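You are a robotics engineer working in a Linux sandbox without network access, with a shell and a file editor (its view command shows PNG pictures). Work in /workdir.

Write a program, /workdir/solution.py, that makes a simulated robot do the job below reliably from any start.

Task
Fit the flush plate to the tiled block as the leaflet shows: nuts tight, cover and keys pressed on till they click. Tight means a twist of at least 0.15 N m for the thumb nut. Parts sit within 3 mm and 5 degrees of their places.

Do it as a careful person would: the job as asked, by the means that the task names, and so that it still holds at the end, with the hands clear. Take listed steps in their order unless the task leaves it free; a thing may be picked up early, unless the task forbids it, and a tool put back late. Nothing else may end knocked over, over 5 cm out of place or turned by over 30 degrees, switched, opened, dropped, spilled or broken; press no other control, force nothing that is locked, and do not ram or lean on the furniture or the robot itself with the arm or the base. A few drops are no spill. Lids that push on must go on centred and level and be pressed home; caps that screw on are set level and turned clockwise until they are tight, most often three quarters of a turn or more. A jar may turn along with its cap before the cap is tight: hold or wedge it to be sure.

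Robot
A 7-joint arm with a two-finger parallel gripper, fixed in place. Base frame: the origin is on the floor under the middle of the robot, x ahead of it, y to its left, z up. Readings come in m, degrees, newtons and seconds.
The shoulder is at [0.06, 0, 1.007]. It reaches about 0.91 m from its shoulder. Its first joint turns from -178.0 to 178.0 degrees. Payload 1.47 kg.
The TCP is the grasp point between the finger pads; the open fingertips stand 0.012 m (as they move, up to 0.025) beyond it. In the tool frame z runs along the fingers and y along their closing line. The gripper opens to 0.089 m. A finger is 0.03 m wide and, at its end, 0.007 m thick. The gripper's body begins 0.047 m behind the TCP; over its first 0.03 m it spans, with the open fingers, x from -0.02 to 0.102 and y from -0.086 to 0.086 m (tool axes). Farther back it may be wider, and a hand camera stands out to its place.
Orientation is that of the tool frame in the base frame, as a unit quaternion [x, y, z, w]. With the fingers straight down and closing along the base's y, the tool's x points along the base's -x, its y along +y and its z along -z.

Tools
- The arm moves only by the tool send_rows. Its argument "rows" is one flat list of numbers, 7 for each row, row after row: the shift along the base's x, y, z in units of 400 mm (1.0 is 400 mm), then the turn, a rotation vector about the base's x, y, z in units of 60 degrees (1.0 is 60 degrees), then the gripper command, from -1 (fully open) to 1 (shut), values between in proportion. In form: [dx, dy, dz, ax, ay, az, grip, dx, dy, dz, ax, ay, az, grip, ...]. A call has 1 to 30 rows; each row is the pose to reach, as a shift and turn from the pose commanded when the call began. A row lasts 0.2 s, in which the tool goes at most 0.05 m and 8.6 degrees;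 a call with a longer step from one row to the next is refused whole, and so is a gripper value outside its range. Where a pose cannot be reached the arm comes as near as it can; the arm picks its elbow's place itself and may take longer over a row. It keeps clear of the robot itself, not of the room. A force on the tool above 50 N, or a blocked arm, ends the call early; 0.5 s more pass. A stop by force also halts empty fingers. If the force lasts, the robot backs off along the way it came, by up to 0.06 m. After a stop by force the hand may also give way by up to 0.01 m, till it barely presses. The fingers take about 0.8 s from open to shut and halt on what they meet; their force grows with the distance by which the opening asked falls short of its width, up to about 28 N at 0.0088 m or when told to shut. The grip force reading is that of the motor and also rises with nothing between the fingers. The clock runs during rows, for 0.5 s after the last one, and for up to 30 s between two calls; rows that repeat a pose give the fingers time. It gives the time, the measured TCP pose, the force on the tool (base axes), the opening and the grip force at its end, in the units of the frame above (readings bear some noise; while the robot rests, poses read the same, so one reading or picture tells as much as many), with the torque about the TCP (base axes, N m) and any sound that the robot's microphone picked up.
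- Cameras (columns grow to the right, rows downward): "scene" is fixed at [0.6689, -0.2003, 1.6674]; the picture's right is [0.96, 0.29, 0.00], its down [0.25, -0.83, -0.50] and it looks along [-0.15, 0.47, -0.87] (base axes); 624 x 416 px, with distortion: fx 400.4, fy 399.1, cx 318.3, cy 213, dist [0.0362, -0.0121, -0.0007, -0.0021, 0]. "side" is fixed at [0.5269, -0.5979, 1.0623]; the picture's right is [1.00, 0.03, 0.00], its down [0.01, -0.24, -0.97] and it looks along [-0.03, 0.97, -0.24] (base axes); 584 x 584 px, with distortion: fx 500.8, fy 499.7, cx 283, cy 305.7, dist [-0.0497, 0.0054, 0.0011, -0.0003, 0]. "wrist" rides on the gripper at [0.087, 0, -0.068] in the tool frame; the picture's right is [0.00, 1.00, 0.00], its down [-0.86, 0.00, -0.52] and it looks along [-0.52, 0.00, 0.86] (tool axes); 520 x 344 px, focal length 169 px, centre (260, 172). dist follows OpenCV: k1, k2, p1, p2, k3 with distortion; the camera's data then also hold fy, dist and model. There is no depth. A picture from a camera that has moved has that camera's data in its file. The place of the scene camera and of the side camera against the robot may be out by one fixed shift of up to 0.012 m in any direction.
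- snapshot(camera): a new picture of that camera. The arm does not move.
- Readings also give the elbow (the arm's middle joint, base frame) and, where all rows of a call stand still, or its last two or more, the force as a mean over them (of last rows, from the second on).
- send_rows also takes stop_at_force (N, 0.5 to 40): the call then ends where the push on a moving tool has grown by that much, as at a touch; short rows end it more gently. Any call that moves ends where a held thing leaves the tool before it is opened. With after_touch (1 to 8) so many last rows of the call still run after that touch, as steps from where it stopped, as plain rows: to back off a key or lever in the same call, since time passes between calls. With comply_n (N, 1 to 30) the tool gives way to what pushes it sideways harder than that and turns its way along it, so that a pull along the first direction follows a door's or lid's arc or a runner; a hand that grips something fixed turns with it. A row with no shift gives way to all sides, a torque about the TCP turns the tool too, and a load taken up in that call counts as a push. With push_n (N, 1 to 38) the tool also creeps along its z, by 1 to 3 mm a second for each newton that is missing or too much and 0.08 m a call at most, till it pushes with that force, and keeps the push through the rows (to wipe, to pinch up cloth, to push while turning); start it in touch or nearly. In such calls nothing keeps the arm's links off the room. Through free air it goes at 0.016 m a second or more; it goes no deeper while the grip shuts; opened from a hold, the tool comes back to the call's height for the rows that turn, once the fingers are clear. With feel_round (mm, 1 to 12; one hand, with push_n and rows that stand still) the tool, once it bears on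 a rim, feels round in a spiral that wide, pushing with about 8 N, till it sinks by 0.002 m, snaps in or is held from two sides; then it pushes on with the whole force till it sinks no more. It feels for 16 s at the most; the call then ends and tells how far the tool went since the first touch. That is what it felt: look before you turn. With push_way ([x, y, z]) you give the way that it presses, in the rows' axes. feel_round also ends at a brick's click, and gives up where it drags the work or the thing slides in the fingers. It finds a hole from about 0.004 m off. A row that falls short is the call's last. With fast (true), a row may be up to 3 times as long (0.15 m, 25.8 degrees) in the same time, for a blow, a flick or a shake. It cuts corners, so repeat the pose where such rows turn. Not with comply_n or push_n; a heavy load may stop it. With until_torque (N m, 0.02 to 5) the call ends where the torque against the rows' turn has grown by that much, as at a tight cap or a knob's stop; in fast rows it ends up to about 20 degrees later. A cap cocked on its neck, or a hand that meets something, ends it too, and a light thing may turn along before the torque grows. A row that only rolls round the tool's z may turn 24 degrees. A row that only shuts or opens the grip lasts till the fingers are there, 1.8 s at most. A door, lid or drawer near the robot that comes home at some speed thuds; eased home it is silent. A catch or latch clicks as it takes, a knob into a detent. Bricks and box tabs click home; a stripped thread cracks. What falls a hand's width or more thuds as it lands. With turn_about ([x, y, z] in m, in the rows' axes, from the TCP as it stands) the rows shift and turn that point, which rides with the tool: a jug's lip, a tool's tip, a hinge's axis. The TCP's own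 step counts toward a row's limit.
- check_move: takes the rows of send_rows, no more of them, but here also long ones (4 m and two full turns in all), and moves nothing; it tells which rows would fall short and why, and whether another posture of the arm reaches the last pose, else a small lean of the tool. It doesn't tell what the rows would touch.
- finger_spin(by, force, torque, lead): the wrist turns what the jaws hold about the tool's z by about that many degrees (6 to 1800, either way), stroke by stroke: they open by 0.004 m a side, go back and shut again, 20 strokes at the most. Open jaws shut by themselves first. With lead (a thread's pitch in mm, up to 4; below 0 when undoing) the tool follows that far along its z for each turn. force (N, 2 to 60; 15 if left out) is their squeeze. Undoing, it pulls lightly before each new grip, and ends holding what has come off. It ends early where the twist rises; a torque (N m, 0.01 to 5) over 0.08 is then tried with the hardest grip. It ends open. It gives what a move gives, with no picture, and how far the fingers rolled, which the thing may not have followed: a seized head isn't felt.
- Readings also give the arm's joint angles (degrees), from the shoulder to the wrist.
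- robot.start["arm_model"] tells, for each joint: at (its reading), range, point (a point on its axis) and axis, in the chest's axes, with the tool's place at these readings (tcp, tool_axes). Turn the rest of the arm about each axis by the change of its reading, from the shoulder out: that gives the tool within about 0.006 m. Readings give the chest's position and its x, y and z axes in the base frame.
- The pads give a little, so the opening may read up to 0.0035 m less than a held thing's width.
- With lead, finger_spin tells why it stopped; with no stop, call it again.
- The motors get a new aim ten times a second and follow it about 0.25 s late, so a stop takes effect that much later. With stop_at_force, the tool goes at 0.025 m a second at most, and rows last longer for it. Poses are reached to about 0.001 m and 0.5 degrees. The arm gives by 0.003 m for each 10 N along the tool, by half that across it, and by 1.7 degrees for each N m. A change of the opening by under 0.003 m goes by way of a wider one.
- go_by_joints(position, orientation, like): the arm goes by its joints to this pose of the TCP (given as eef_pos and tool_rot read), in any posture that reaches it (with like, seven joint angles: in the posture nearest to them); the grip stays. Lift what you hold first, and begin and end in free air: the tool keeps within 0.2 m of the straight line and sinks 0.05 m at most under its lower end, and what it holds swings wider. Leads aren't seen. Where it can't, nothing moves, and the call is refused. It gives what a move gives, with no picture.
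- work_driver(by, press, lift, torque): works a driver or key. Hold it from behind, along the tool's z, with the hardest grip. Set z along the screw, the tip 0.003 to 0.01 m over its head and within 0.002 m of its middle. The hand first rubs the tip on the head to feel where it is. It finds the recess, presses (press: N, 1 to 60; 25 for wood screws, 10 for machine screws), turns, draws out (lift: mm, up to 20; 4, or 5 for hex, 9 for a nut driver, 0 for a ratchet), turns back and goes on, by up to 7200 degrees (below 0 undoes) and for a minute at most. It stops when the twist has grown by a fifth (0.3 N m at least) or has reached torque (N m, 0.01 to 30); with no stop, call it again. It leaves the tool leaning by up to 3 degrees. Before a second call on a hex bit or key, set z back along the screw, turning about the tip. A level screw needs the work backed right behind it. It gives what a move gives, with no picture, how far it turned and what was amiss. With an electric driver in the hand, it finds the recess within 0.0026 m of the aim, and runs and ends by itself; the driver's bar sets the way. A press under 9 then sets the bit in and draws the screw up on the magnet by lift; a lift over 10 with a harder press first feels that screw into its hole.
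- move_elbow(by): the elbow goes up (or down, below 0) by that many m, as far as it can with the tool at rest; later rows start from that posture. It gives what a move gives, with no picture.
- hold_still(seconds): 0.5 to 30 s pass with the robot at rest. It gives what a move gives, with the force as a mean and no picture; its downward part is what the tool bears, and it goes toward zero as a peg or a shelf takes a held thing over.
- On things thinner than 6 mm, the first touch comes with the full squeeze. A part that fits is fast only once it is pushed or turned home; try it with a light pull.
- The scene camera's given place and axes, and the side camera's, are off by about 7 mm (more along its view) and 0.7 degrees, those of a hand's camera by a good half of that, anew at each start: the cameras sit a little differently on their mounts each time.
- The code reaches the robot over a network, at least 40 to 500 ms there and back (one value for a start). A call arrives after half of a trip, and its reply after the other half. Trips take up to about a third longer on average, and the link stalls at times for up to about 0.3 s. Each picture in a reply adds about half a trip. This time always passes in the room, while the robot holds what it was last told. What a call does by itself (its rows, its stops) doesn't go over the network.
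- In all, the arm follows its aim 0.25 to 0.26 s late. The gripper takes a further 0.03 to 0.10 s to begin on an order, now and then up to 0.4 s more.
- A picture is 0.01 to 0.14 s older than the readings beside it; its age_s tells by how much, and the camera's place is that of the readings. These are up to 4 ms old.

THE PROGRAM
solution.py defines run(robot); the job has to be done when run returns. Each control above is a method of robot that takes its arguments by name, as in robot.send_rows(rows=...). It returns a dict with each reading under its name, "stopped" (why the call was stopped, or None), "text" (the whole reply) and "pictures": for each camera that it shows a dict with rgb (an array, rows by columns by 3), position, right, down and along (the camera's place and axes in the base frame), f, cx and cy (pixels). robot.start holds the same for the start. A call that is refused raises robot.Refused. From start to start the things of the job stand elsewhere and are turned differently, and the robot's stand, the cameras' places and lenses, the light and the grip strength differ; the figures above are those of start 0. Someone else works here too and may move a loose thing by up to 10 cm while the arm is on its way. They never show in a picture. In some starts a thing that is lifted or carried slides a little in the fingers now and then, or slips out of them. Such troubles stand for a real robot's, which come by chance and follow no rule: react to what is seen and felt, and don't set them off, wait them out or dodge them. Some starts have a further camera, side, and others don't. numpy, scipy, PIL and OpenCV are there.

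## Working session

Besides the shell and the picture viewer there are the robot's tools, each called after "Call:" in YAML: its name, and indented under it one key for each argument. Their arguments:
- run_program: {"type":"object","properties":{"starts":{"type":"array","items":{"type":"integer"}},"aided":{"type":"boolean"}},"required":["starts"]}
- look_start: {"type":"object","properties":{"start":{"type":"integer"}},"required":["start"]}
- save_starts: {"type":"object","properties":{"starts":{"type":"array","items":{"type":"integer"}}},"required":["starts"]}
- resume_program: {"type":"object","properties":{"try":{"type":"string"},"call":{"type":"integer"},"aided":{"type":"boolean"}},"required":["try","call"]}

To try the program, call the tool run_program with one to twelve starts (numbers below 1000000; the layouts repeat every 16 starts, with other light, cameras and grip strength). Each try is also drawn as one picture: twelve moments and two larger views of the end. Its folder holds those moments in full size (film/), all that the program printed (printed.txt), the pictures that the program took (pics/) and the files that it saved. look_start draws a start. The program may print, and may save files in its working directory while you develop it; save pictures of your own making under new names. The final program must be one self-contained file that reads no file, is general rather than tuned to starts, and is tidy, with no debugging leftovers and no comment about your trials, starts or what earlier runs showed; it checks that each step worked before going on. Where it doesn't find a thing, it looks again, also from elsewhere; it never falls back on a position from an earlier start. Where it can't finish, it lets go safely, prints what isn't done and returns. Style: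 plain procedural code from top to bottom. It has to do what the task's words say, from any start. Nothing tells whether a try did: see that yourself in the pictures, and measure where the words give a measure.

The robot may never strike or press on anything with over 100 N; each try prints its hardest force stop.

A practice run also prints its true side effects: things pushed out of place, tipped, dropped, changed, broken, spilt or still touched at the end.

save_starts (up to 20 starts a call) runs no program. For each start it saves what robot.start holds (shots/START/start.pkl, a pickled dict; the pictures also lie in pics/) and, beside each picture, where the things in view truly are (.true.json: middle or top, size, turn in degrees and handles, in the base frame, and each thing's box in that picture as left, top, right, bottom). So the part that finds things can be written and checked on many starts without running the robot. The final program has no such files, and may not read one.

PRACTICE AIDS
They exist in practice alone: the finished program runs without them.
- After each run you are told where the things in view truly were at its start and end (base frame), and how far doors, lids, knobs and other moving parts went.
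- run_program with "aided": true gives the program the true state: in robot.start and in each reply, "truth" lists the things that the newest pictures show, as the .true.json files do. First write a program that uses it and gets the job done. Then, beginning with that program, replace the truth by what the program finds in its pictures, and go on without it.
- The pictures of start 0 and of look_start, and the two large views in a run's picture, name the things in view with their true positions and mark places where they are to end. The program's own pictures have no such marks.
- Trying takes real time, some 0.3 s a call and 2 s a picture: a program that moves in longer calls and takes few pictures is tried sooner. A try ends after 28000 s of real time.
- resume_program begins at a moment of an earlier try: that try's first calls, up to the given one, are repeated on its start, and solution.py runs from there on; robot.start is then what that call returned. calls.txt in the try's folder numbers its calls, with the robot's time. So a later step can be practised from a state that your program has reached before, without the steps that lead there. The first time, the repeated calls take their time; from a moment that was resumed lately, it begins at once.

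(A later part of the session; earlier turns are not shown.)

```bash
cd /workdir/dev; ls; wc -l p*.py
```

```text
an.py
cal0.pkl
cal1.pkl
crop.py
dbg.py
dv.py
ed.py
fitdev.py
g1.py
g2.py
g3.py
g4.py
lay.py
lay2.py
lay3.py
lay4.py
layouts.pkl
m1.py
m2.py
m3.py
mk.py
old
old2
p1_geometry.py
p2_models.py
p3_vision.py
p4_motion.py
p5_find.py
p6_parts.py
p7_plan.py
p8_work.py
p9_run.py
stress.py
t1.py
t10.py
t11.py
t12.py
t13.py
t14.py
t15.py
t16.py
t17.py
t18.py
t19.py
t2.py
t20.py
t21.py
t22.py
t23.py
t24.py
t25.py
t26.py
t27.py
t3.py
t30.py
t31.py
t32.py
t33.py
t34.py
t35.py
t36.py
t37.py
t38.py
t39.py
t4.py
t5.py
t6.py
t7.py
t8.py
t9.py
tq.sh
tr.sh
v.py
x1.py
x10.py
x2.py
x3.py
x4.py
x5.py
x6.py
x7.py
x8.py
x9.py
xlib.py
   87 p1_geometry.py
  105 p2_models.py
  253 p3_vision.py
  205 p4_motion.py
   54 p5_find.py
  278 p6_parts.py
  299 p7_plan.py
  347 p8_work.py
   35 p9_run.py
 1663 total
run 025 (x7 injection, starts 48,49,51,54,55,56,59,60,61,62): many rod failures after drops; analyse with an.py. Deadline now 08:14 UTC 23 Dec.
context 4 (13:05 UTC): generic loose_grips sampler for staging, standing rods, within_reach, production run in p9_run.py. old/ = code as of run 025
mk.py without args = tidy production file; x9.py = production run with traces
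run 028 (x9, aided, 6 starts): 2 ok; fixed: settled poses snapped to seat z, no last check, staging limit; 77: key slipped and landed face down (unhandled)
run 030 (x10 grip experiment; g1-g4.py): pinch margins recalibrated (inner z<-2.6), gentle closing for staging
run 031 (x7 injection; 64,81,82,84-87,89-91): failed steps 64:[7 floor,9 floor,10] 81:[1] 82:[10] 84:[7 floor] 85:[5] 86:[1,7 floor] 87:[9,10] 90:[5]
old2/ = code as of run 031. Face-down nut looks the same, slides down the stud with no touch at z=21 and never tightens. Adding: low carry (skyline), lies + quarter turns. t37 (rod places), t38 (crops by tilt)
```

```bash
cd /workdir/dev; cat p1_geometry.py p2_models.py
```

```text
"""Fits the flush plate to the tiled block, step by step as the leaflet shows.

Lengths are in mm, angles in degrees, and poses are 4 x 4 matrices. The block's frame has its
origin in the middle of the tiles, x to the right and y to the back. A part's frame has its
origin in the middle of its top face; a rod's lies in its head, with y toward the tip.
"""
import functools
import itertools
import re

import cv2
import numpy as np
from scipy.ndimage import maximum_filter1d
from scipy.optimize import linprog
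from scipy.spatial.transform import Rotation

state = {}


class Trouble(Exception):
    """A step did not go as planned."""


# ---------------------------------------------------------------- geometry

def pose(x=0.0, y=0.0, z=0.0, yaw=0.0, pitch=0.0, roll=0.0):
    T = np.eye(4)
    T[:3, :3] = Rotation.from_euler("ZYX", [yaw, pitch, roll], degrees=True).as_matrix()
    T[:3, 3] = x, y, z
    return T


def nudge(step):
    """The pose of a small step: three shifts and a rotation vector."""
    T = np.eye(4)
    T[:3, :3] = Rotation.from_rotvec(step[3:6], degrees=True).as_matrix()
    T[:3, 3] = step[:3]
    return T


def inv(T):
    return np.linalg.inv(T)


def apply(T, points):
    return np.asarray(points, float) @ T[:3, :3].T + T[:3, 3]


def shifted(T, x=0.0, y=0.0, z=0.0):
    """The pose T moved along the base's axes."""
    T = T.copy()
    T[:3, 3] += x, y, z
    return T


def unit(v):
    return v / np.maximum(np.linalg.norm(v, axis=-1, keepdims=True), 1e-9)


def wrap(angle):
    return (angle + 180.0) % 360.0 - 180.0


def heading(v):
    return np.degrees(np.arctan2(v[1], v[0]))


def lean(T):
    """How far the z axis of T is from upright."""
    return np.degrees(np.arccos(np.clip(T[2, 2], -1, 1)))


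def gap(A, B):
    """Distance and angle between two poses."""
    turn = Rotation.from_matrix(A[:3, :3].T @ B[:3, :3]).magnitude()
    return np.linalg.norm(A[:3, 3] - B[:3, 3]), np.degrees(turn)


def hand(position, yaw, pitch=0.0, roll=0.0):
    """A tool pose with the fingers down and the camera toward yaw; pitch lifts the camera."""
    return pose(*position, yaw, -pitch, 180.0 + roll)


def hand_angles(T):
    return np.array([heading(T[:, 0]), np.degrees(np.arcsin(np.clip(T[2, 0], -1, 1))), heading((-T[2, 2], -T[2, 1]))])


# ---------------------------------------------------------------- shapes of the things
# An outline is a list of samples: point, direction, and +1 or -1 where the side to the left of
# the direction (seen from above) is the brighter or the darker one, 0 where either may be.

def line(a, b, sign, spacing=3.0):
    a, b = np.array(a, float), np.array(b, float)
    length = np.linalg.norm(b - a)
    t = np.linspace(1.8, length - 1.8, max(2, int(length / spacing)))[:, None]
    way = np.tile((b - a) / length, (len(t), 1))
    return np.c_[a + t * way, way, np.full(len(t), sign)]


def polygon(corners, z, sign, spacing):
    return np.vstack([line((*corners[i - 1], z), (*corners[i], z), sign, spacing) for i in range(len(corners))])


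def rectangle(x0, x1, y0, y1, z, sign, spacing=3.0):
    return polygon([(x0, y0), (x1, y0), (x1, y1), (x0, y1)], z, sign, spacing)


def ring(x, y, z, radius, sign, count=16):
    a = np.arange(count) * 2 * np.pi / count
    return np.c_[x + radius * np.cos(a), y + radius * np.sin(a), np.full(count, z),
                 -np.sin(a), np.cos(a), np.zeros(count), np.full(count, sign)]


def key_outline(half_width, dot):
    return np.vstack([rectangle(-half_width, half_width, -31.5, 31.5, 0, 0), ring(0, 0, 0, dot, -1, 32)])


def cylinder(axis, *sections):
    """Points round a body of revolution; each section is a place on the axis and a radius."""
    circles = [ring(0, 0, place, radius, 0, 24)[:, :3] for place, radius in sections]
    return np.roll(np.vstack(circles), axis + 1, axis=1)


ROD = [cylinder(1, (-7, 5.8), (-5.8, 7), (7, 7)), cylinder(1, (7, 3), (31, 3), (35, 1.8))]
NUT = [cylinder(2, (-11, 12), (0, 12))]
OUTLINES = {
    "block": np.vstack([rectangle(-67.5, 67.5, -51.5, 51.5, 0, -1, 5), rectangle(-130, 130, -97, 97, 0, 0, 10)]
                       + [ring(x, -85, 0, 5.9, 0) for x in (-26, 26)]
                       + [rectangle(x - 7, x + 7, -17, -11, -26, 1, 2) for x in (-26, 26)]),
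    "rocker": np.vstack([rectangle(-8, 8, -29.5, 29.5, 0, 1, 2.5), ring(0, -10.5, 0, 5, -1, 24)]),
    "guide plate": np.vstack([rectangle(-67, 67, -51, 51, 0, 1, 5)] + [ring(x, 0, 0, 3.5, -1) for x in (-26, 26)]),
    "frame": np.vstack([rectangle(-105.6, 105.6, -68, 68, 0, 0, 7), line((58, 36, 0), (58, -36, 0), 0, 5),
                        line((-58, -36, 0), (-58, 36, 0), 0, 5)] + [ring(x, 0, 0, 3.5, -1) for x in (-82, 82)]),
    "nut": np.vstack([ring(0, 0, 0, 12, 0, 32), ring(0, 0, 0, 3.2, -1)]),
    "cover": np.vstack([rectangle(-110.2, 110.2, -72.5, 72.5, 0, 1, 8), rectangle(-55.3, -2.7, -32.6, 32.6, 0, -1, 5),
                        rectangle(8.9, 47.5, -32.6, 32.6, 0, -1, 5)]),
    "large key": key_outline(24.9, 10.1),
    "small key": key_outline(17.9, 7.25),
    "board": rectangle(-131, 131, -138.5, 138.5, 0, -1, 8),
    "holder": np.vstack([rectangle(-33, 33, -11, 11, 0, 0)] + [ring(x, 0, 0, 4, -1) for x in (-20, 20)]),
}

# How high a thing's origin is over what it lies on, and after which turn it looks the same.
HEIGHTS = {"board": 9, "holder": 30, "cover": 23.8, "frame": 4, "guide plate": 4.8, "rocker": 16, "nut": 11,
           "red rod": 7, "blue rod": 7, "large key": 16, "small key": 16}
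SYMMETRY = {"rocker": 360, "guide plate": 180, "frame": 180, "nut": 1, "red rod": 360, "blue rod": 360, "cover": 360,
            "large key": 180, "small key": 180, "board": 180, "holder": 180}
# The room that a thing takes up, as boxes: from and to in x, in y and in z.
BOXES = {
    "block": [(-130, -62, -97, 97, -46, 0), (62, 130, -97, 97, -46, 0), (-62, 62, -97, -46, -46, 0),
              (-62, 62, 46, 97, -46, 0), (-62, 62, -46, 46, -46, -26), (-41, 41, 20, 40, -46, -10),
              (-85, -79, -3, 3, 0, 13), (79, 85, -3, 3, 0, 13)],
    "board": [(-135, 135, -142.5, 142.5, -9, -3.2), (-135, -131, -142.5, 142.5, -9, 0), (131, 135, -142.5, 142.5, -9, 0),
              (-135, 135, -142.5, -138.5, -9, 0), (-135, 135, 138.5, 142.5, -9, 0)],
    "holder": [(-33, 33, -11, 11, -30, 0)],
    "rocker": [(-8, 8, -29.5, 29.5, -16, 0), (-15, 15, 16.5, 22.5, -11, -5)],
    "guide plate": [(-67, 67, -51, 51, -4.8, 0), (-5, 5, -20, 20, 0, 11)],
    "frame": [(-105.6, -58, -68, 68, -4, 0), (58, 105.6, -68, 68, -4, 0), (-58, 58, -68, -42, -4, 0), (-58, 58, 42, 68, -4, 0),
              (-50, 50, -55, -43, 0, 11), (-50, 50, 43, 55, 0, 11)],
    "nut": [(-11, 11, -11, 11, -11, 0)],
    "red rod": [(-7, 7, -7, 7, -7, 7), (-3, 3, 7, 35, -3, 3)],
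    "cover": [(-110, -55, -72.5, 72.5, -23.8, 0), (47, 110, -72.5, 72.5, -23.8, 0), (-2.8, 9, -33, 33, -23.8, 0),
              (-55, 47, -72.5, -32.5, -23.8, 0), (-55, 47, 32.5, 72.5, -23.8, 0)],
    "large key": [(-25.5, 25.5, -32, 32, -16, 0)],
    "small key": [(-18.5, 18.5, -32, 32, -16, 0)],
}
BOXES["blue rod"] = BOXES["red rod"]
# Weights of red, green and blue that bring out a coloured thing.
TINTS = {"red rod": (600, -810, 0), "blue rod": (-477, -477, 900), "board": (-1000, 1000, 0)}
HOLES = {"holder": 20, "guide plate": 26}  # how far from their middles the holes for the rods are
CLICKING = ("cover", "large key", "small key")
LARGE = ("holder", "cover", "frame", "guide plate")

# The leaflet's steps, each with the part's place from left to right on the block.
STEPS = [("rocker", -26), ("rocker", 26), ("guide plate", 0), ("frame", 0), ("nut", -82), ("nut", 82),
         ("red rod", -26), ("blue rod", 26), ("cover", 0), ("large key", -29), ("small key", 28.2)]
# What each part is lined up with, and its y and z when fitted.
SEATS = {"rocker": ("block", 10.5, -10), "guide plate": ("block", 0, -0.2), "frame": ("block", 0, 4), "nut": ("block", 0, 15),
         "red rod": ("guide plate", 0, 7), "blue rod": ("guide plate", 0, 7), "cover": ("frame", 0, 23.8),
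         "large key": ("cover", 0, 30), "small key": ("cover", 0, 30)}
# How high over its goal a part may first touch, and from how high it is surely on its way in.
ENTRIES = {"rocker": (16, 5), "guide plate": (5, 2), "frame": (13, 2.5), "nut": (3, 1.2), "cover": (15, 2),
           "large key": (10, 2.5), "small key": (10, 2.5)}
# Places in the block's frame to look down on: a first round, and a second if something is missing.
SURVEYS = ([(-300, -110), (-60, -150), (160, -90), (420, -110)],
           [(480, 20), (300, -190), (150, 40), (0, -20), (-150, 20), (-200, -190), (-420, -60)])
NUT_TORQUE = 0.25
TABLE_HEIGHT = 740.0
BLOCK_HEIGHT = 46.0
BOARD_HEIGHT = 5.8
```

```bash
cd /workdir/dev; cat p3_vision.py p4_motion.py
```

```text
# ---------------------------------------------------------------- pictures

MOUNT = np.array([[0, -0.8559, -0.5171, 86.6], [1, 0, 0, 0], [0, -0.5171, 0.8559, -67.8], [0, 0, 0, 1.0]])


def finger_length(opening):
    """How far the fingertips stand beyond the TCP."""
    return np.sqrt(55.0 ** 2 - (opening / 2 - 9.0) ** 2) - 30.0


def make_view(picture, opening=None):
    """A picture with its camera's data; for the wrist camera, give the fingers' opening."""
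    camera = np.eye(4)
    camera[:3] = np.c_[picture["right"], picture["down"], picture["along"], 1000 * np.array(picture["position"])]
    view = {"rgb": picture["rgb"].astype(np.float32), "camera": camera, "dist": picture.get("dist"),
            "focal": np.array([picture["f"], picture.get("fy", picture["f"])]),
            "centre": np.array([picture["cx"], picture["cy"]]) - 0.5,
            "free": np.ones(picture["rgb"].shape[:2], np.uint8)}
    if opening is not None:
        view["tool"] = camera @ inv(MOUNT)
        view["camera"] = view["tool"] @ state["mount"]
        mask_hand(view, opening)
    view["free"] = cv2.erode(view["free"], np.ones((5, 5), np.uint8), borderValue=0)
    return view


def mask_hand(view, opening):
    tip = finger_length(opening)
    pieces = [[(x, side * (opening / 2 + y), tip - s) for x in (-15.5, 15.5) for y, s in profile]
              for side in (-1, 1)
              for profile in (((0, 0), (8, 0), (0, 40), (13, 40)), ((0, 40), (20, 40), (36, 58), (36, 70), (0, 70)))]
    pieces.append([(x, y, z) for x in (-30, 28) for y in (-90, 90) for z in (-43, -60)])
    margin = 0 if state["calibrated"] else 18
    for piece in pieces:
        hull = cv2.convexHull(project(view, apply(view["tool"], piece)).round().astype(np.int32))
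        cv2.fillConvexPoly(view["free"], hull, 0)
        cv2.polylines(view["free"], [hull], True, 0, margin + 1)


def project(view, points):
    local = apply(inv(view["camera"]), points)
    ahead = local[..., 2:] > 5
    xy = np.clip(local[..., :2] / np.where(ahead, local[..., 2:], 1), -20, 20)
    if view["dist"] is not None:
        k1, k2, p1, p2, k3 = view["dist"]
        x, y = xy[..., 0], xy[..., 1]
        r2 = np.minimum(x * x + y * y, 1.5)
        gain = 1 + k1 * r2 + k2 * r2 ** 2 + k3 * r2 ** 3
        xy = np.stack([x * gain + 2 * p1 * x * y + p2 * (r2 + 2 * x * x),
                       y * gain + p1 * (r2 + 2 * y * y) + 2 * p2 * x * y], -1)
    return np.where(ahead, view["centre"] + view["focal"] * xy, -1000.0)


def sample(image, pixels, how=cv2.INTER_CUBIC):
    """The image's values at an array of pixel positions; zero outside it."""
    grid = pixels.reshape(len(pixels), -1, 2).astype(np.float32)
    return cv2.remap(image, grid, None, how).reshape(pixels.shape[:-1] + image.shape[2:])


def visible(view, pixels):
    return sample(view["free"], pixels, cv2.INTER_NEAREST) > 0


def flatten(view, plane, reach, step):
    """The picture as seen from straight above a plane, with its points and what is visible."""
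    xs, ys = (np.arange(-r, r + step / 2, step) for r in reach)
    points = np.stack(np.broadcast_arrays(xs[None], ys[:, None], 0.0), -1)
    pixels = project(view, apply(plane, points))
    return sample(view["rgb"], pixels), points, visible(view, pixels)


def correlate(image, kernel):
    return cv2.filter2D(np.ascontiguousarray(image, np.float32), -1, np.ascontiguousarray(kernel, np.float32),
                        borderType=cv2.BORDER_CONSTANT)


def best_poses(scores, plane, points, count, apart):
    """The highest scores that lie that far apart, with their poses; scores has a map for each angle."""
    best, found = np.max(list(scores.values()), 0), []
    for _ in range(count):
        at = np.unravel_index(best.argmax(), best.shape)
        found.append((best[at], plane @ pose(*points[at], max(scores, key=lambda angle: scores[angle][at]))))
        best[np.linalg.norm(points - points[at], axis=2) < apart] = -1
    return found


def search_outline(view, outline, plane, reach, step, angles, count):
    """The poses in a plane where an outline best follows the picture's edges, with their scores."""
    flat, points, seen = flatten(view, plane, reach, step)
    flat = cv2.GaussianBlur(np.log(np.maximum(flat, 0) + 20), (0, 0), 1.0)
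    slope = cv2.Sobel(flat, cv2.CV_32F, 1, 0) + 1j * cv2.Sobel(flat, cv2.CV_32F, 0, 1)
    field = (slope ** 2).mean(2)
    field = field / (abs(field) + 0.04) * cv2.erode(seen.astype(np.uint8), np.ones((5, 5), np.uint8))
    half = int(np.linalg.norm(outline[:, :2], axis=1).max() / step) + 2
    scores = {}
    for angle in angles:
        turn = np.exp(1j * np.radians(angle))
        at = (outline[:, 0] + 1j * outline[:, 1]) * turn / step
        kernel = np.zeros((2 * half + 1, 2 * half + 1), np.complex64)
        np.add.at(kernel, (half + at.imag.round().astype(int), half + at.real.round().astype(int)),
                  -((outline[:, 3] + 1j * outline[:, 4]) * turn) ** 2 / len(outline))
        scores[angle] = correlate(field.real, kernel.real) + correlate(field.imag, kernel.imag)
    return best_poses(scores, plane, points, count, 12 + step)


def find_edges(view, T, outline, radius):
    """For each sample, the picture's edge within radius pixels: found?, where, and its normal."""
    pixels = project(view, apply(T, outline[:, :3]))
    along = unit(project(view, apply(T, outline[:, :3] + 0.1 * outline[:, 3:6])) - pixels)
    normal = np.c_[-along[:, 1], along[:, 0]]
    offsets = np.arange(-radius - 1.5, radius + 1.6, 0.25)
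    grid = (pixels[:, None, None] + offsets[:, None, None] * normal[:, None, None]
            + np.array([-0.8, 0, 0.8])[:, None] * along[:, None, None])
    profile = cv2.GaussianBlur(sample(view["rgb"], grid).mean(2), (11, 1), 2.0)
    slope = 4 * np.gradient(profile, axis=1)
    strength = np.where(outline[:, 6:] == 0, np.linalg.norm(slope, axis=2) / 1.7, -outline[:, 6:] * slope.mean(2))
    peaks = np.zeros(strength.shape, bool)
    peaks[:, 5:-5] = (strength[:, 5:-5] >= strength[:, 4:-6]) & (strength[:, 5:-5] >= strength[:, 6:-4])
    best = (peaks * strength / (1 + 0.5 * (offsets / radius) ** 2)).argmax(1).clip(1, len(offsets) - 2)
    rows = np.arange(len(outline))
    before, at, after = (strength[rows, best + k] for k in (-1, 0, 1))
    shift = offsets[best] + 0.125 * (before - after) / np.minimum(before - 2 * at + after, -1e-6)
    seen = visible(view, pixels)
    return seen, seen & peaks[rows, best] & (at > 2.5), pixels + shift[:, None] * normal, normal


def fit_outline(views, outline, start, slack, radii=(4, 2.5, 1.5, 1.5), axes=None, mount=0):
    """Fits a pose to the edges in the views; gives it and the share of the outline that matches.

    slack tells how far the pose may be from start along and about the given axes. With mount,
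    the wrist camera's seat on the hand is fitted too. outline may depend on the view and pose.
    """
    axes = start if axes is None else axes
    spread = np.r_[slack, 0.3, [5 * mount] * 3, [0.5 * mount] * 3]
    free = np.flatnonzero(spread)
    x = np.zeros(13)
    seat = state["mount"]

    def place(x):
        if mount:
            for view in views:
                view["camera"] = view["tool"] @ seat @ nudge(x[7:])
        return axes @ nudge(x) @ inv(axes) @ start

    def misfit(x):
        T = place(x)
        return np.concatenate([((project(view, apply(T, edge[:, :3])) - pixels) * normal).sum(1) + x[6] * edge[:, 6]
                               for view, edge, pixels, normal in matches])

    for radius in radii:
        T, matches, shown, total = place(x), [], 0, 0
        for view in views:
            edge = outline(view, T) if callable(outline) else outline
            if len(edge):
                seen, ok, pixels, normal = find_edges(view, T, edge, radius)
                matches.append((view, edge[ok], pixels[ok], normal[ok]))
                shown, total = shown + seen.sum(), total + len(edge)
        if sum(len(match[1]) for match in matches) < 8:
            return start, 0.0
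        error = misfit(x)
        slope = np.stack([(misfit(x + 0.01 * np.eye(13)[i]) - error) / 0.01 for i in free], 1)
        step = np.zeros(len(free))
        for scale in np.geomspace(radius, max(0.3, radius / 5), 6):
            weight = 1 / (1 + ((error + slope @ step) / scale) ** 2) / (2 * scale) ** 2
            step = -np.linalg.solve(slope.T * weight @ slope + np.diag(spread[free] ** -2.0),
                                    slope.T * weight @ error + x[free] / spread[free] ** 2)
        x[free] += step
    if mount:
        state["mount"] = seat @ nudge(x[7:])
    return place(x), (abs(misfit(x)) < 0.7).sum() / max(shown, 0.35 * total)


def silhouette(view, T, solids, sign):
    """The outline of convex solids as this view shows them."""
    hulls, samples = [], []
    for points in solids:
        pixels = project(view, apply(T, points)).astype(np.float32)
        order = cv2.convexHull(pixels, clockwise=True, returnPoints=False).ravel()
        hulls.append(pixels[order])
        for a, b in zip(points[order], np.roll(points[order], -1, 0)):
            count = max(1, int(np.linalg.norm(b - a) / 2))
            samples += [(*(a + (b - a) * (k + 0.5) / count), *unit(b - a), sign, len(hulls)) for k in range(count)]
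    samples = np.array(samples)
    bare = [all(cv2.pointPolygonTest(hull, tuple(pixel), True) < -0.5 for i, hull in enumerate(hulls, 1) if i != own)
            for pixel, own in zip(project(view, apply(T, samples[:, :3])).tolist(), samples[:, 7])]
    return samples[bare, :7]


def disc(size):
    return cv2.getStructuringElement(cv2.MORPH_ELLIPSE, (size, size))


def tinted(view, kind):
    """For a coloured thing, the view with only that colour left bright."""
    if kind not in TINTS:
        return view
    if kind not in view:
        rgb = view["rgb"] * (state["grey"].mean() / state["grey"]).astype(np.float32)
        tint = np.clip(rgb @ np.float32(TINTS[kind]) / (rgb.sum(2) + 20), 0, 70)
        view[kind] = np.dstack([cv2.morphologyEx(tint, cv2.MORPH_CLOSE, disc(5))] * 3)
    return dict(view, rgb=view[kind])


def in_sight(eye, points, kind):
    """Which points of a thing of this kind are not hidden from the eye by a larger thing."""
    larger = [(state["block"], "block")] + [(T, other) for other in LARGE if other != kind for T in poses_of(other)]
    clear = np.ones(len(points), bool)
    for T, other in larger:
        start, end = apply(inv(T), points), apply(inv(T), eye)
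        for x0, x1, y0, y1, _, top in BOXES[other]:
            x, y, _ = (start + (end - start) * (top - start[:, 2:]) / (end[2] - start[:, 2:])).T
            clear &= ~((start[:, 2] < top - 2) & (x0 < x) & (x < x1) & (y0 < y) & (y < y1))
    return clear


def overlap(view, kind, T):
    """How well a rod at T and the patch of its colour in the view cover each other."""
    colour = (tinted(view, kind)["rgb"][..., 0] > 20).astype(np.uint8) & view["free"]
    points = apply(T, surface(kind))
    pixels = project(view, points)
    seen = visible(view, pixels) & in_sight(view["camera"][:3, 3], points, kind)
    shape = np.zeros_like(colour)
    for solid in ROD:
        cv2.fillConvexPoly(shape, cv2.convexHull((16 * project(view, apply(T, solid))).astype(np.int32)), 1, shift=4)
    on, near = ((cv2.dilate(shape, np.ones((size, size), np.uint8)) & colour).sum() for size in (3, 25))
    covered = sample(cv2.dilate(colour, disc(3)), pixels, cv2.INTER_NEAREST)[seen].sum()
    return covered / max(seen.sum(), 0.2 * len(seen)) * on / max(near, 1)


def fit_thing(views, kind, start, slack, radii=(4, 2.5, 1.5, 1.5), axes=None):
    """Fits a thing's pose to the views; gives it and how well it matches, from 0 to 1."""
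    def outline(view, T):
        if kind == "nut":
            edge = np.vstack([silhouette(view, T, NUT, -1), ring(0, 0, 0, 3.2, 0)])
        else:
            edge = silhouette(view, T, ROD, 1) if kind.endswith("rod") else OUTLINES[kind]
        return edge[in_sight(view["camera"][:3, 3], apply(T, edge[:, :3]), kind)]

    if not kind.endswith("rod"):
        return fit_outline(views, outline, start, slack, radii, axes)
    T, _ = fit_outline([tinted(view, kind) for view in views], outline, start, slack, radii, axes)
    T = pose(*T[:3, 3], heading(T[:, 1]) - 90, 0, np.degrees(np.arcsin(np.clip(T[2, 1], -1, 1))))
    return T, min(overlap(view, kind, T) for view in views)


def colour_at(view, T, points):
    """The median colour at those of the points that are in sight."""
    pixels = project(view, apply(T, points))
    if len(points) == 0 or not visible(view, pixels).any():
        return np.full(3, np.nan)
    return np.median(sample(view["rgb"], pixels)[visible(view, pixels)], 0) + 1


# ---------------------------------------------------------------- moving the arm

SHOULDER = np.array([60.0, 0.0, 1007.0])
WRIST = (76.0, 247.0)  # how far the wrist is beside the tool's axis and behind the TCP
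LONGEST_STRETCH = 642.0
FULL_OPENING = 89.0


def listen(reply):
    """Keeps track of the snaps and pops of the parts that click on."""
    state["sounds"] += re.findall("snap|click|pop|crack", str(reply.get("heard")))


def note(reply, asked=None):
    """Keeps the readings of a reply, and an estimate of the pose that the arm is told to hold."""
    tool = np.eye(4)
    tool[:3, :3] = Rotation.from_quat(reply["tool_rot"]).as_matrix()
    tool[:3, 3] = 1000 * np.array(reply["eef_pos"]) + np.mean(state["offsets"], 0)
    force = np.array(reply.get("mean force", reply["force"]), float)
    aim = tool.copy()
    if np.linalg.norm(force) > 3:
        aim[:3, 3] -= 0.15 * (force + tool[:3, 2] * (force @ tool[:3, 2]))
    if asked is not None and gap(asked, aim)[0] < 2 and gap(asked, aim)[1] < 0.6:
        aim = shifted(asked, *(0.4 * (aim[:3, 3] - asked[:3, 3])))
    listen(reply)
    state.update(reply=reply, tool=tool, aim=aim, force=force, opening=1000 * reply["width"])
    return reply


def rows_for(path):
    grip = float(np.clip(1 - 2 * state["grip"] / FULL_OPENING, -1, 1))
    aim = state["aim"]
    return [float(value) for T in path
            for value in (*(T[:3, 3] - aim[:3, 3]) / 400,
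                          *Rotation.from_matrix(T[:3, :3] @ aim[:3, :3].T).as_rotvec(degrees=True) / 60, grip)]


def send(path, **options):
    return note(state["robot"].send_rows(rows=rows_for(path), **options), path[-1])


def azimuth(position):
    return heading(np.asarray(position)[:2] - SHOULDER[:2])


def path_through(waypoints, stride=45.0, turn=8.0, start=None):
    """Small steps through the waypoints. The camera never swings past the side facing the robot."""
    path, here = [], state["aim"] if start is None else start
    for there in waypoints:
        a, b = hand_angles(here), hand_angles(there)
        outward = azimuth(here[:3, 3]), azimuth(there[:3, 3])
        direct = wrap(b[0] - a[0])
        around = wrap(b[0] - outward[1]) - wrap(a[0] - outward[0]) + wrap(outward[1] - outward[0])
        change = np.array([direct if abs(direct) < 20 else around, b[1] - a[1], b[2] - a[2]])
        angle = np.hypot(abs(change[0]) + abs(change[2]), change[1])
        count = max(1, int(np.ceil(max(gap(here, there)[0] / stride, angle / turn))))
        for t in np.arange(1, count + 1) / count:
            path.append(hand(here[:3, 3] + t * (there[:3, 3] - here[:3, 3]), *(a + t * change)))
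        here = there
    return path


def go(*waypoints, within=12.0, stride=45.0):
    """Moves through free air to the last waypoint, and corrects till the tool is that close to it."""
    path = path_through(waypoints, stride)
    for first in range(0, len(path), 30):
        rows = path[first:first + 30]
        reply = send(rows)
        distance, angle = gap(state["tool"], rows[-1])
        if reply["stopped"] or distance > 15 or angle > 4:
            raise Trouble("the arm did not get where it was sent (%s)" % (reply["stopped"] or "out of reach"))
    for _ in range(4):
        if gap(state["tool"], path[-1])[0] > within:
            send([shifted(path[-1], *(state["aim"][:3, 3] - state["tool"][:3, 3]))])


def feel_to(T, force, **options):
    """Moves in short steps toward T; tells whether a touch of that force ended the move."""
    return bool(send(path_through([T], 4.0)[:30], stop_at_force=force, **options)["stopped"])


def set_opening(opening):
    state["grip"] = opening
    send([state["aim"]])


def snapshot():
    """A wrist picture. Its camera data also tell the steady offset of the readings from it."""
    reply = state["robot"].snapshot(camera="wrist")
    listen(reply)
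    view = make_view(reply["pictures"]["wrist"], state["opening"])
    state["offsets"].append(view["tool"][:3, 3] - 1000 * np.array(state["reply"]["eef_pos"]))
    return view


def camera_on(target, distance, yaw, pitch):
    """The tool pose at which the wrist camera looks at target from that distance."""
    T = hand((0, 0, 0), yaw, pitch)
    return shifted(T, *(np.asarray(target)[:3] - apply(T @ MOUNT, (0, 0, distance))))


def arm_at(joints):
    """The tool's pose at these joint angles, with a point on each joint's axis and the axis."""
    model = state["arm"]
    T, points, axes = state["chest"], [], []
    for angle, at, point, axis in zip(joints, model["at"], 1000 * np.array(model["point"]), np.array(model["axis"])):
        points.append(apply(T, point))
        axes.append(T[:3, :3] @ axis)
        turn = np.eye(4)
        turn[:3, :3] = cv2.Rodrigues(np.radians(angle - at) * axis)[0]
        turn[:3, 3] = point - turn[:3, :3] @ point
        T = T @ turn
    tool = np.eye(4)
    tool[:3] = np.c_[np.array(model["tool_axes"]).T, 1000 * np.array(model["tcp"])]
    return T @ tool, np.array(points), np.array(axes)


def solve_joints(T, joints):
    """Joint angles near the given ones that reach T with the third joint kept, or None."""
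    moving = [0, 1, 3, 4, 5, 6]
    for _ in range(20):
        tool, points, axes = arm_at(joints)
        error = np.r_[(T[:3, 3] - tool[:3, 3]) / 300, cv2.Rodrigues(T[:3, :3] @ tool[:3, :3].T)[0].ravel()]
        if np.linalg.norm(error) < 0.004:
            return joints
        slope = np.c_[np.cross(axes, tool[:3, 3] - points) / 300, axes][moving].T
        step = np.degrees(np.linalg.solve(slope.T @ slope + 1e-3 * np.eye(6), slope.T @ error))
        joints[moving] += step * min(1, 25 / abs(step).max())
    return None


def stretch(T):
    """How far the wrist is from the shoulder, at the least, with the tool at T."""
    x, y, z = apply(inv(T), SHOULDER)
    return np.hypot(np.hypot(x, y) - WRIST[0], z + WRIST[1])


def within_reach(T):
    """The pose T, drawn toward the robot as far as needed to keep the arm from being stretched."""
    for _ in range(3):
        T = shifted(T, *(min(LONGEST_STRETCH - stretch(T), 0) * unit(T[:2, 3] - SHOULDER[:2])))
    return T


def posture_for(T):
    """Joint angles with the elbow up and the wrist unwound that reach T with room to spare, or None."""
    outward = azimuth(T[:3, 3])
    low, high = np.array(state["arm"]["range"]).T
    for bend in (50.0, -40.0) if stretch(T) < LONGEST_STRETCH else ():
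        joints = solve_joints(T, np.array([outward, 25, 0, 110, 0, bend, -wrap(hand_angles(T)[0] - outward)]))
        if joints is not None and (joints > low + 15).all() and (joints < high - 15).all() and abs(joints[4]) < 80:
            wrist = arm_at(joints)[1][5]
            if 190 < np.linalg.norm(wrist - SHOULDER) < LONGEST_STRETCH and wrist[2] > TABLE_HEIGHT + 85:
                return joints
    return None


def pose_over(target, distance):
    """A pose within reach from which the wrist camera looks down on target."""
    for pitch, outward in itertools.product((31, 15, 0, 45, -15), (0, -60, 60, -120)):
        T = camera_on(target, distance, azimuth(target), pitch)
        T = shifted(T, *(outward * unit(target[:2] - SHOULDER[:2])), target[2] + distance - (T @ MOUNT)[2, 3])
        if posture_for(T) is not None:
            return T
    raise Trouble("a place is out of the camera's reach")


def go_by_joints(T, like):
    """Goes to T in a posture like the given one; by rows, with the elbow raised, if that is refused."""
    position = (T[:3, 3] - np.mean(state["offsets"], 0)) / 1000
    try:
        reply = note(state["robot"].go_by_joints(position=position.tolist(), like=[float(angle) for angle in like],
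                                                 orientation=Rotation.from_matrix(T[:3, :3]).as_quat().tolist()), T)
    except state["robot"].Refused:
        trace("BY ROWS")
        if abs(like[2] - state["reply"]["joint angles"][2]) > 20:
            note(state["robot"].move_elbow(by=0.2))
        return go(T, within=1.5)
    if reply["stopped"]:
        raise Trouble("the arm was stopped (%s)" % reply["stopped"])


def go_upright(T):
    """Goes by the joints to a pose high over the table, in the posture with the elbow up."""
    like = posture_for(T)
    go_by_joints(T, state["reply"]["joint angles"] if like is None else like)


def go_exactly(T):
    """A last short move through free air, which the joints make more exactly than rows do."""
    if gap(state["tool"], T)[1] > 5:
        go(T)
    for _ in range(2):
        go_by_joints(T, state["reply"]["joint angles"])
        miss = (state["tool"] - T)[:3, 3]
        if np.linalg.norm(miss[:2]) < 0.4:
            break
        T = shifted(T, *(-0.7 * miss[:2]))


def push(force, seconds=1.0, **options):
    """Presses straight down with that force."""
    send([state["aim"]] * round(5 * seconds), push_n=force, push_way=[0, 0, -1], **options)
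```

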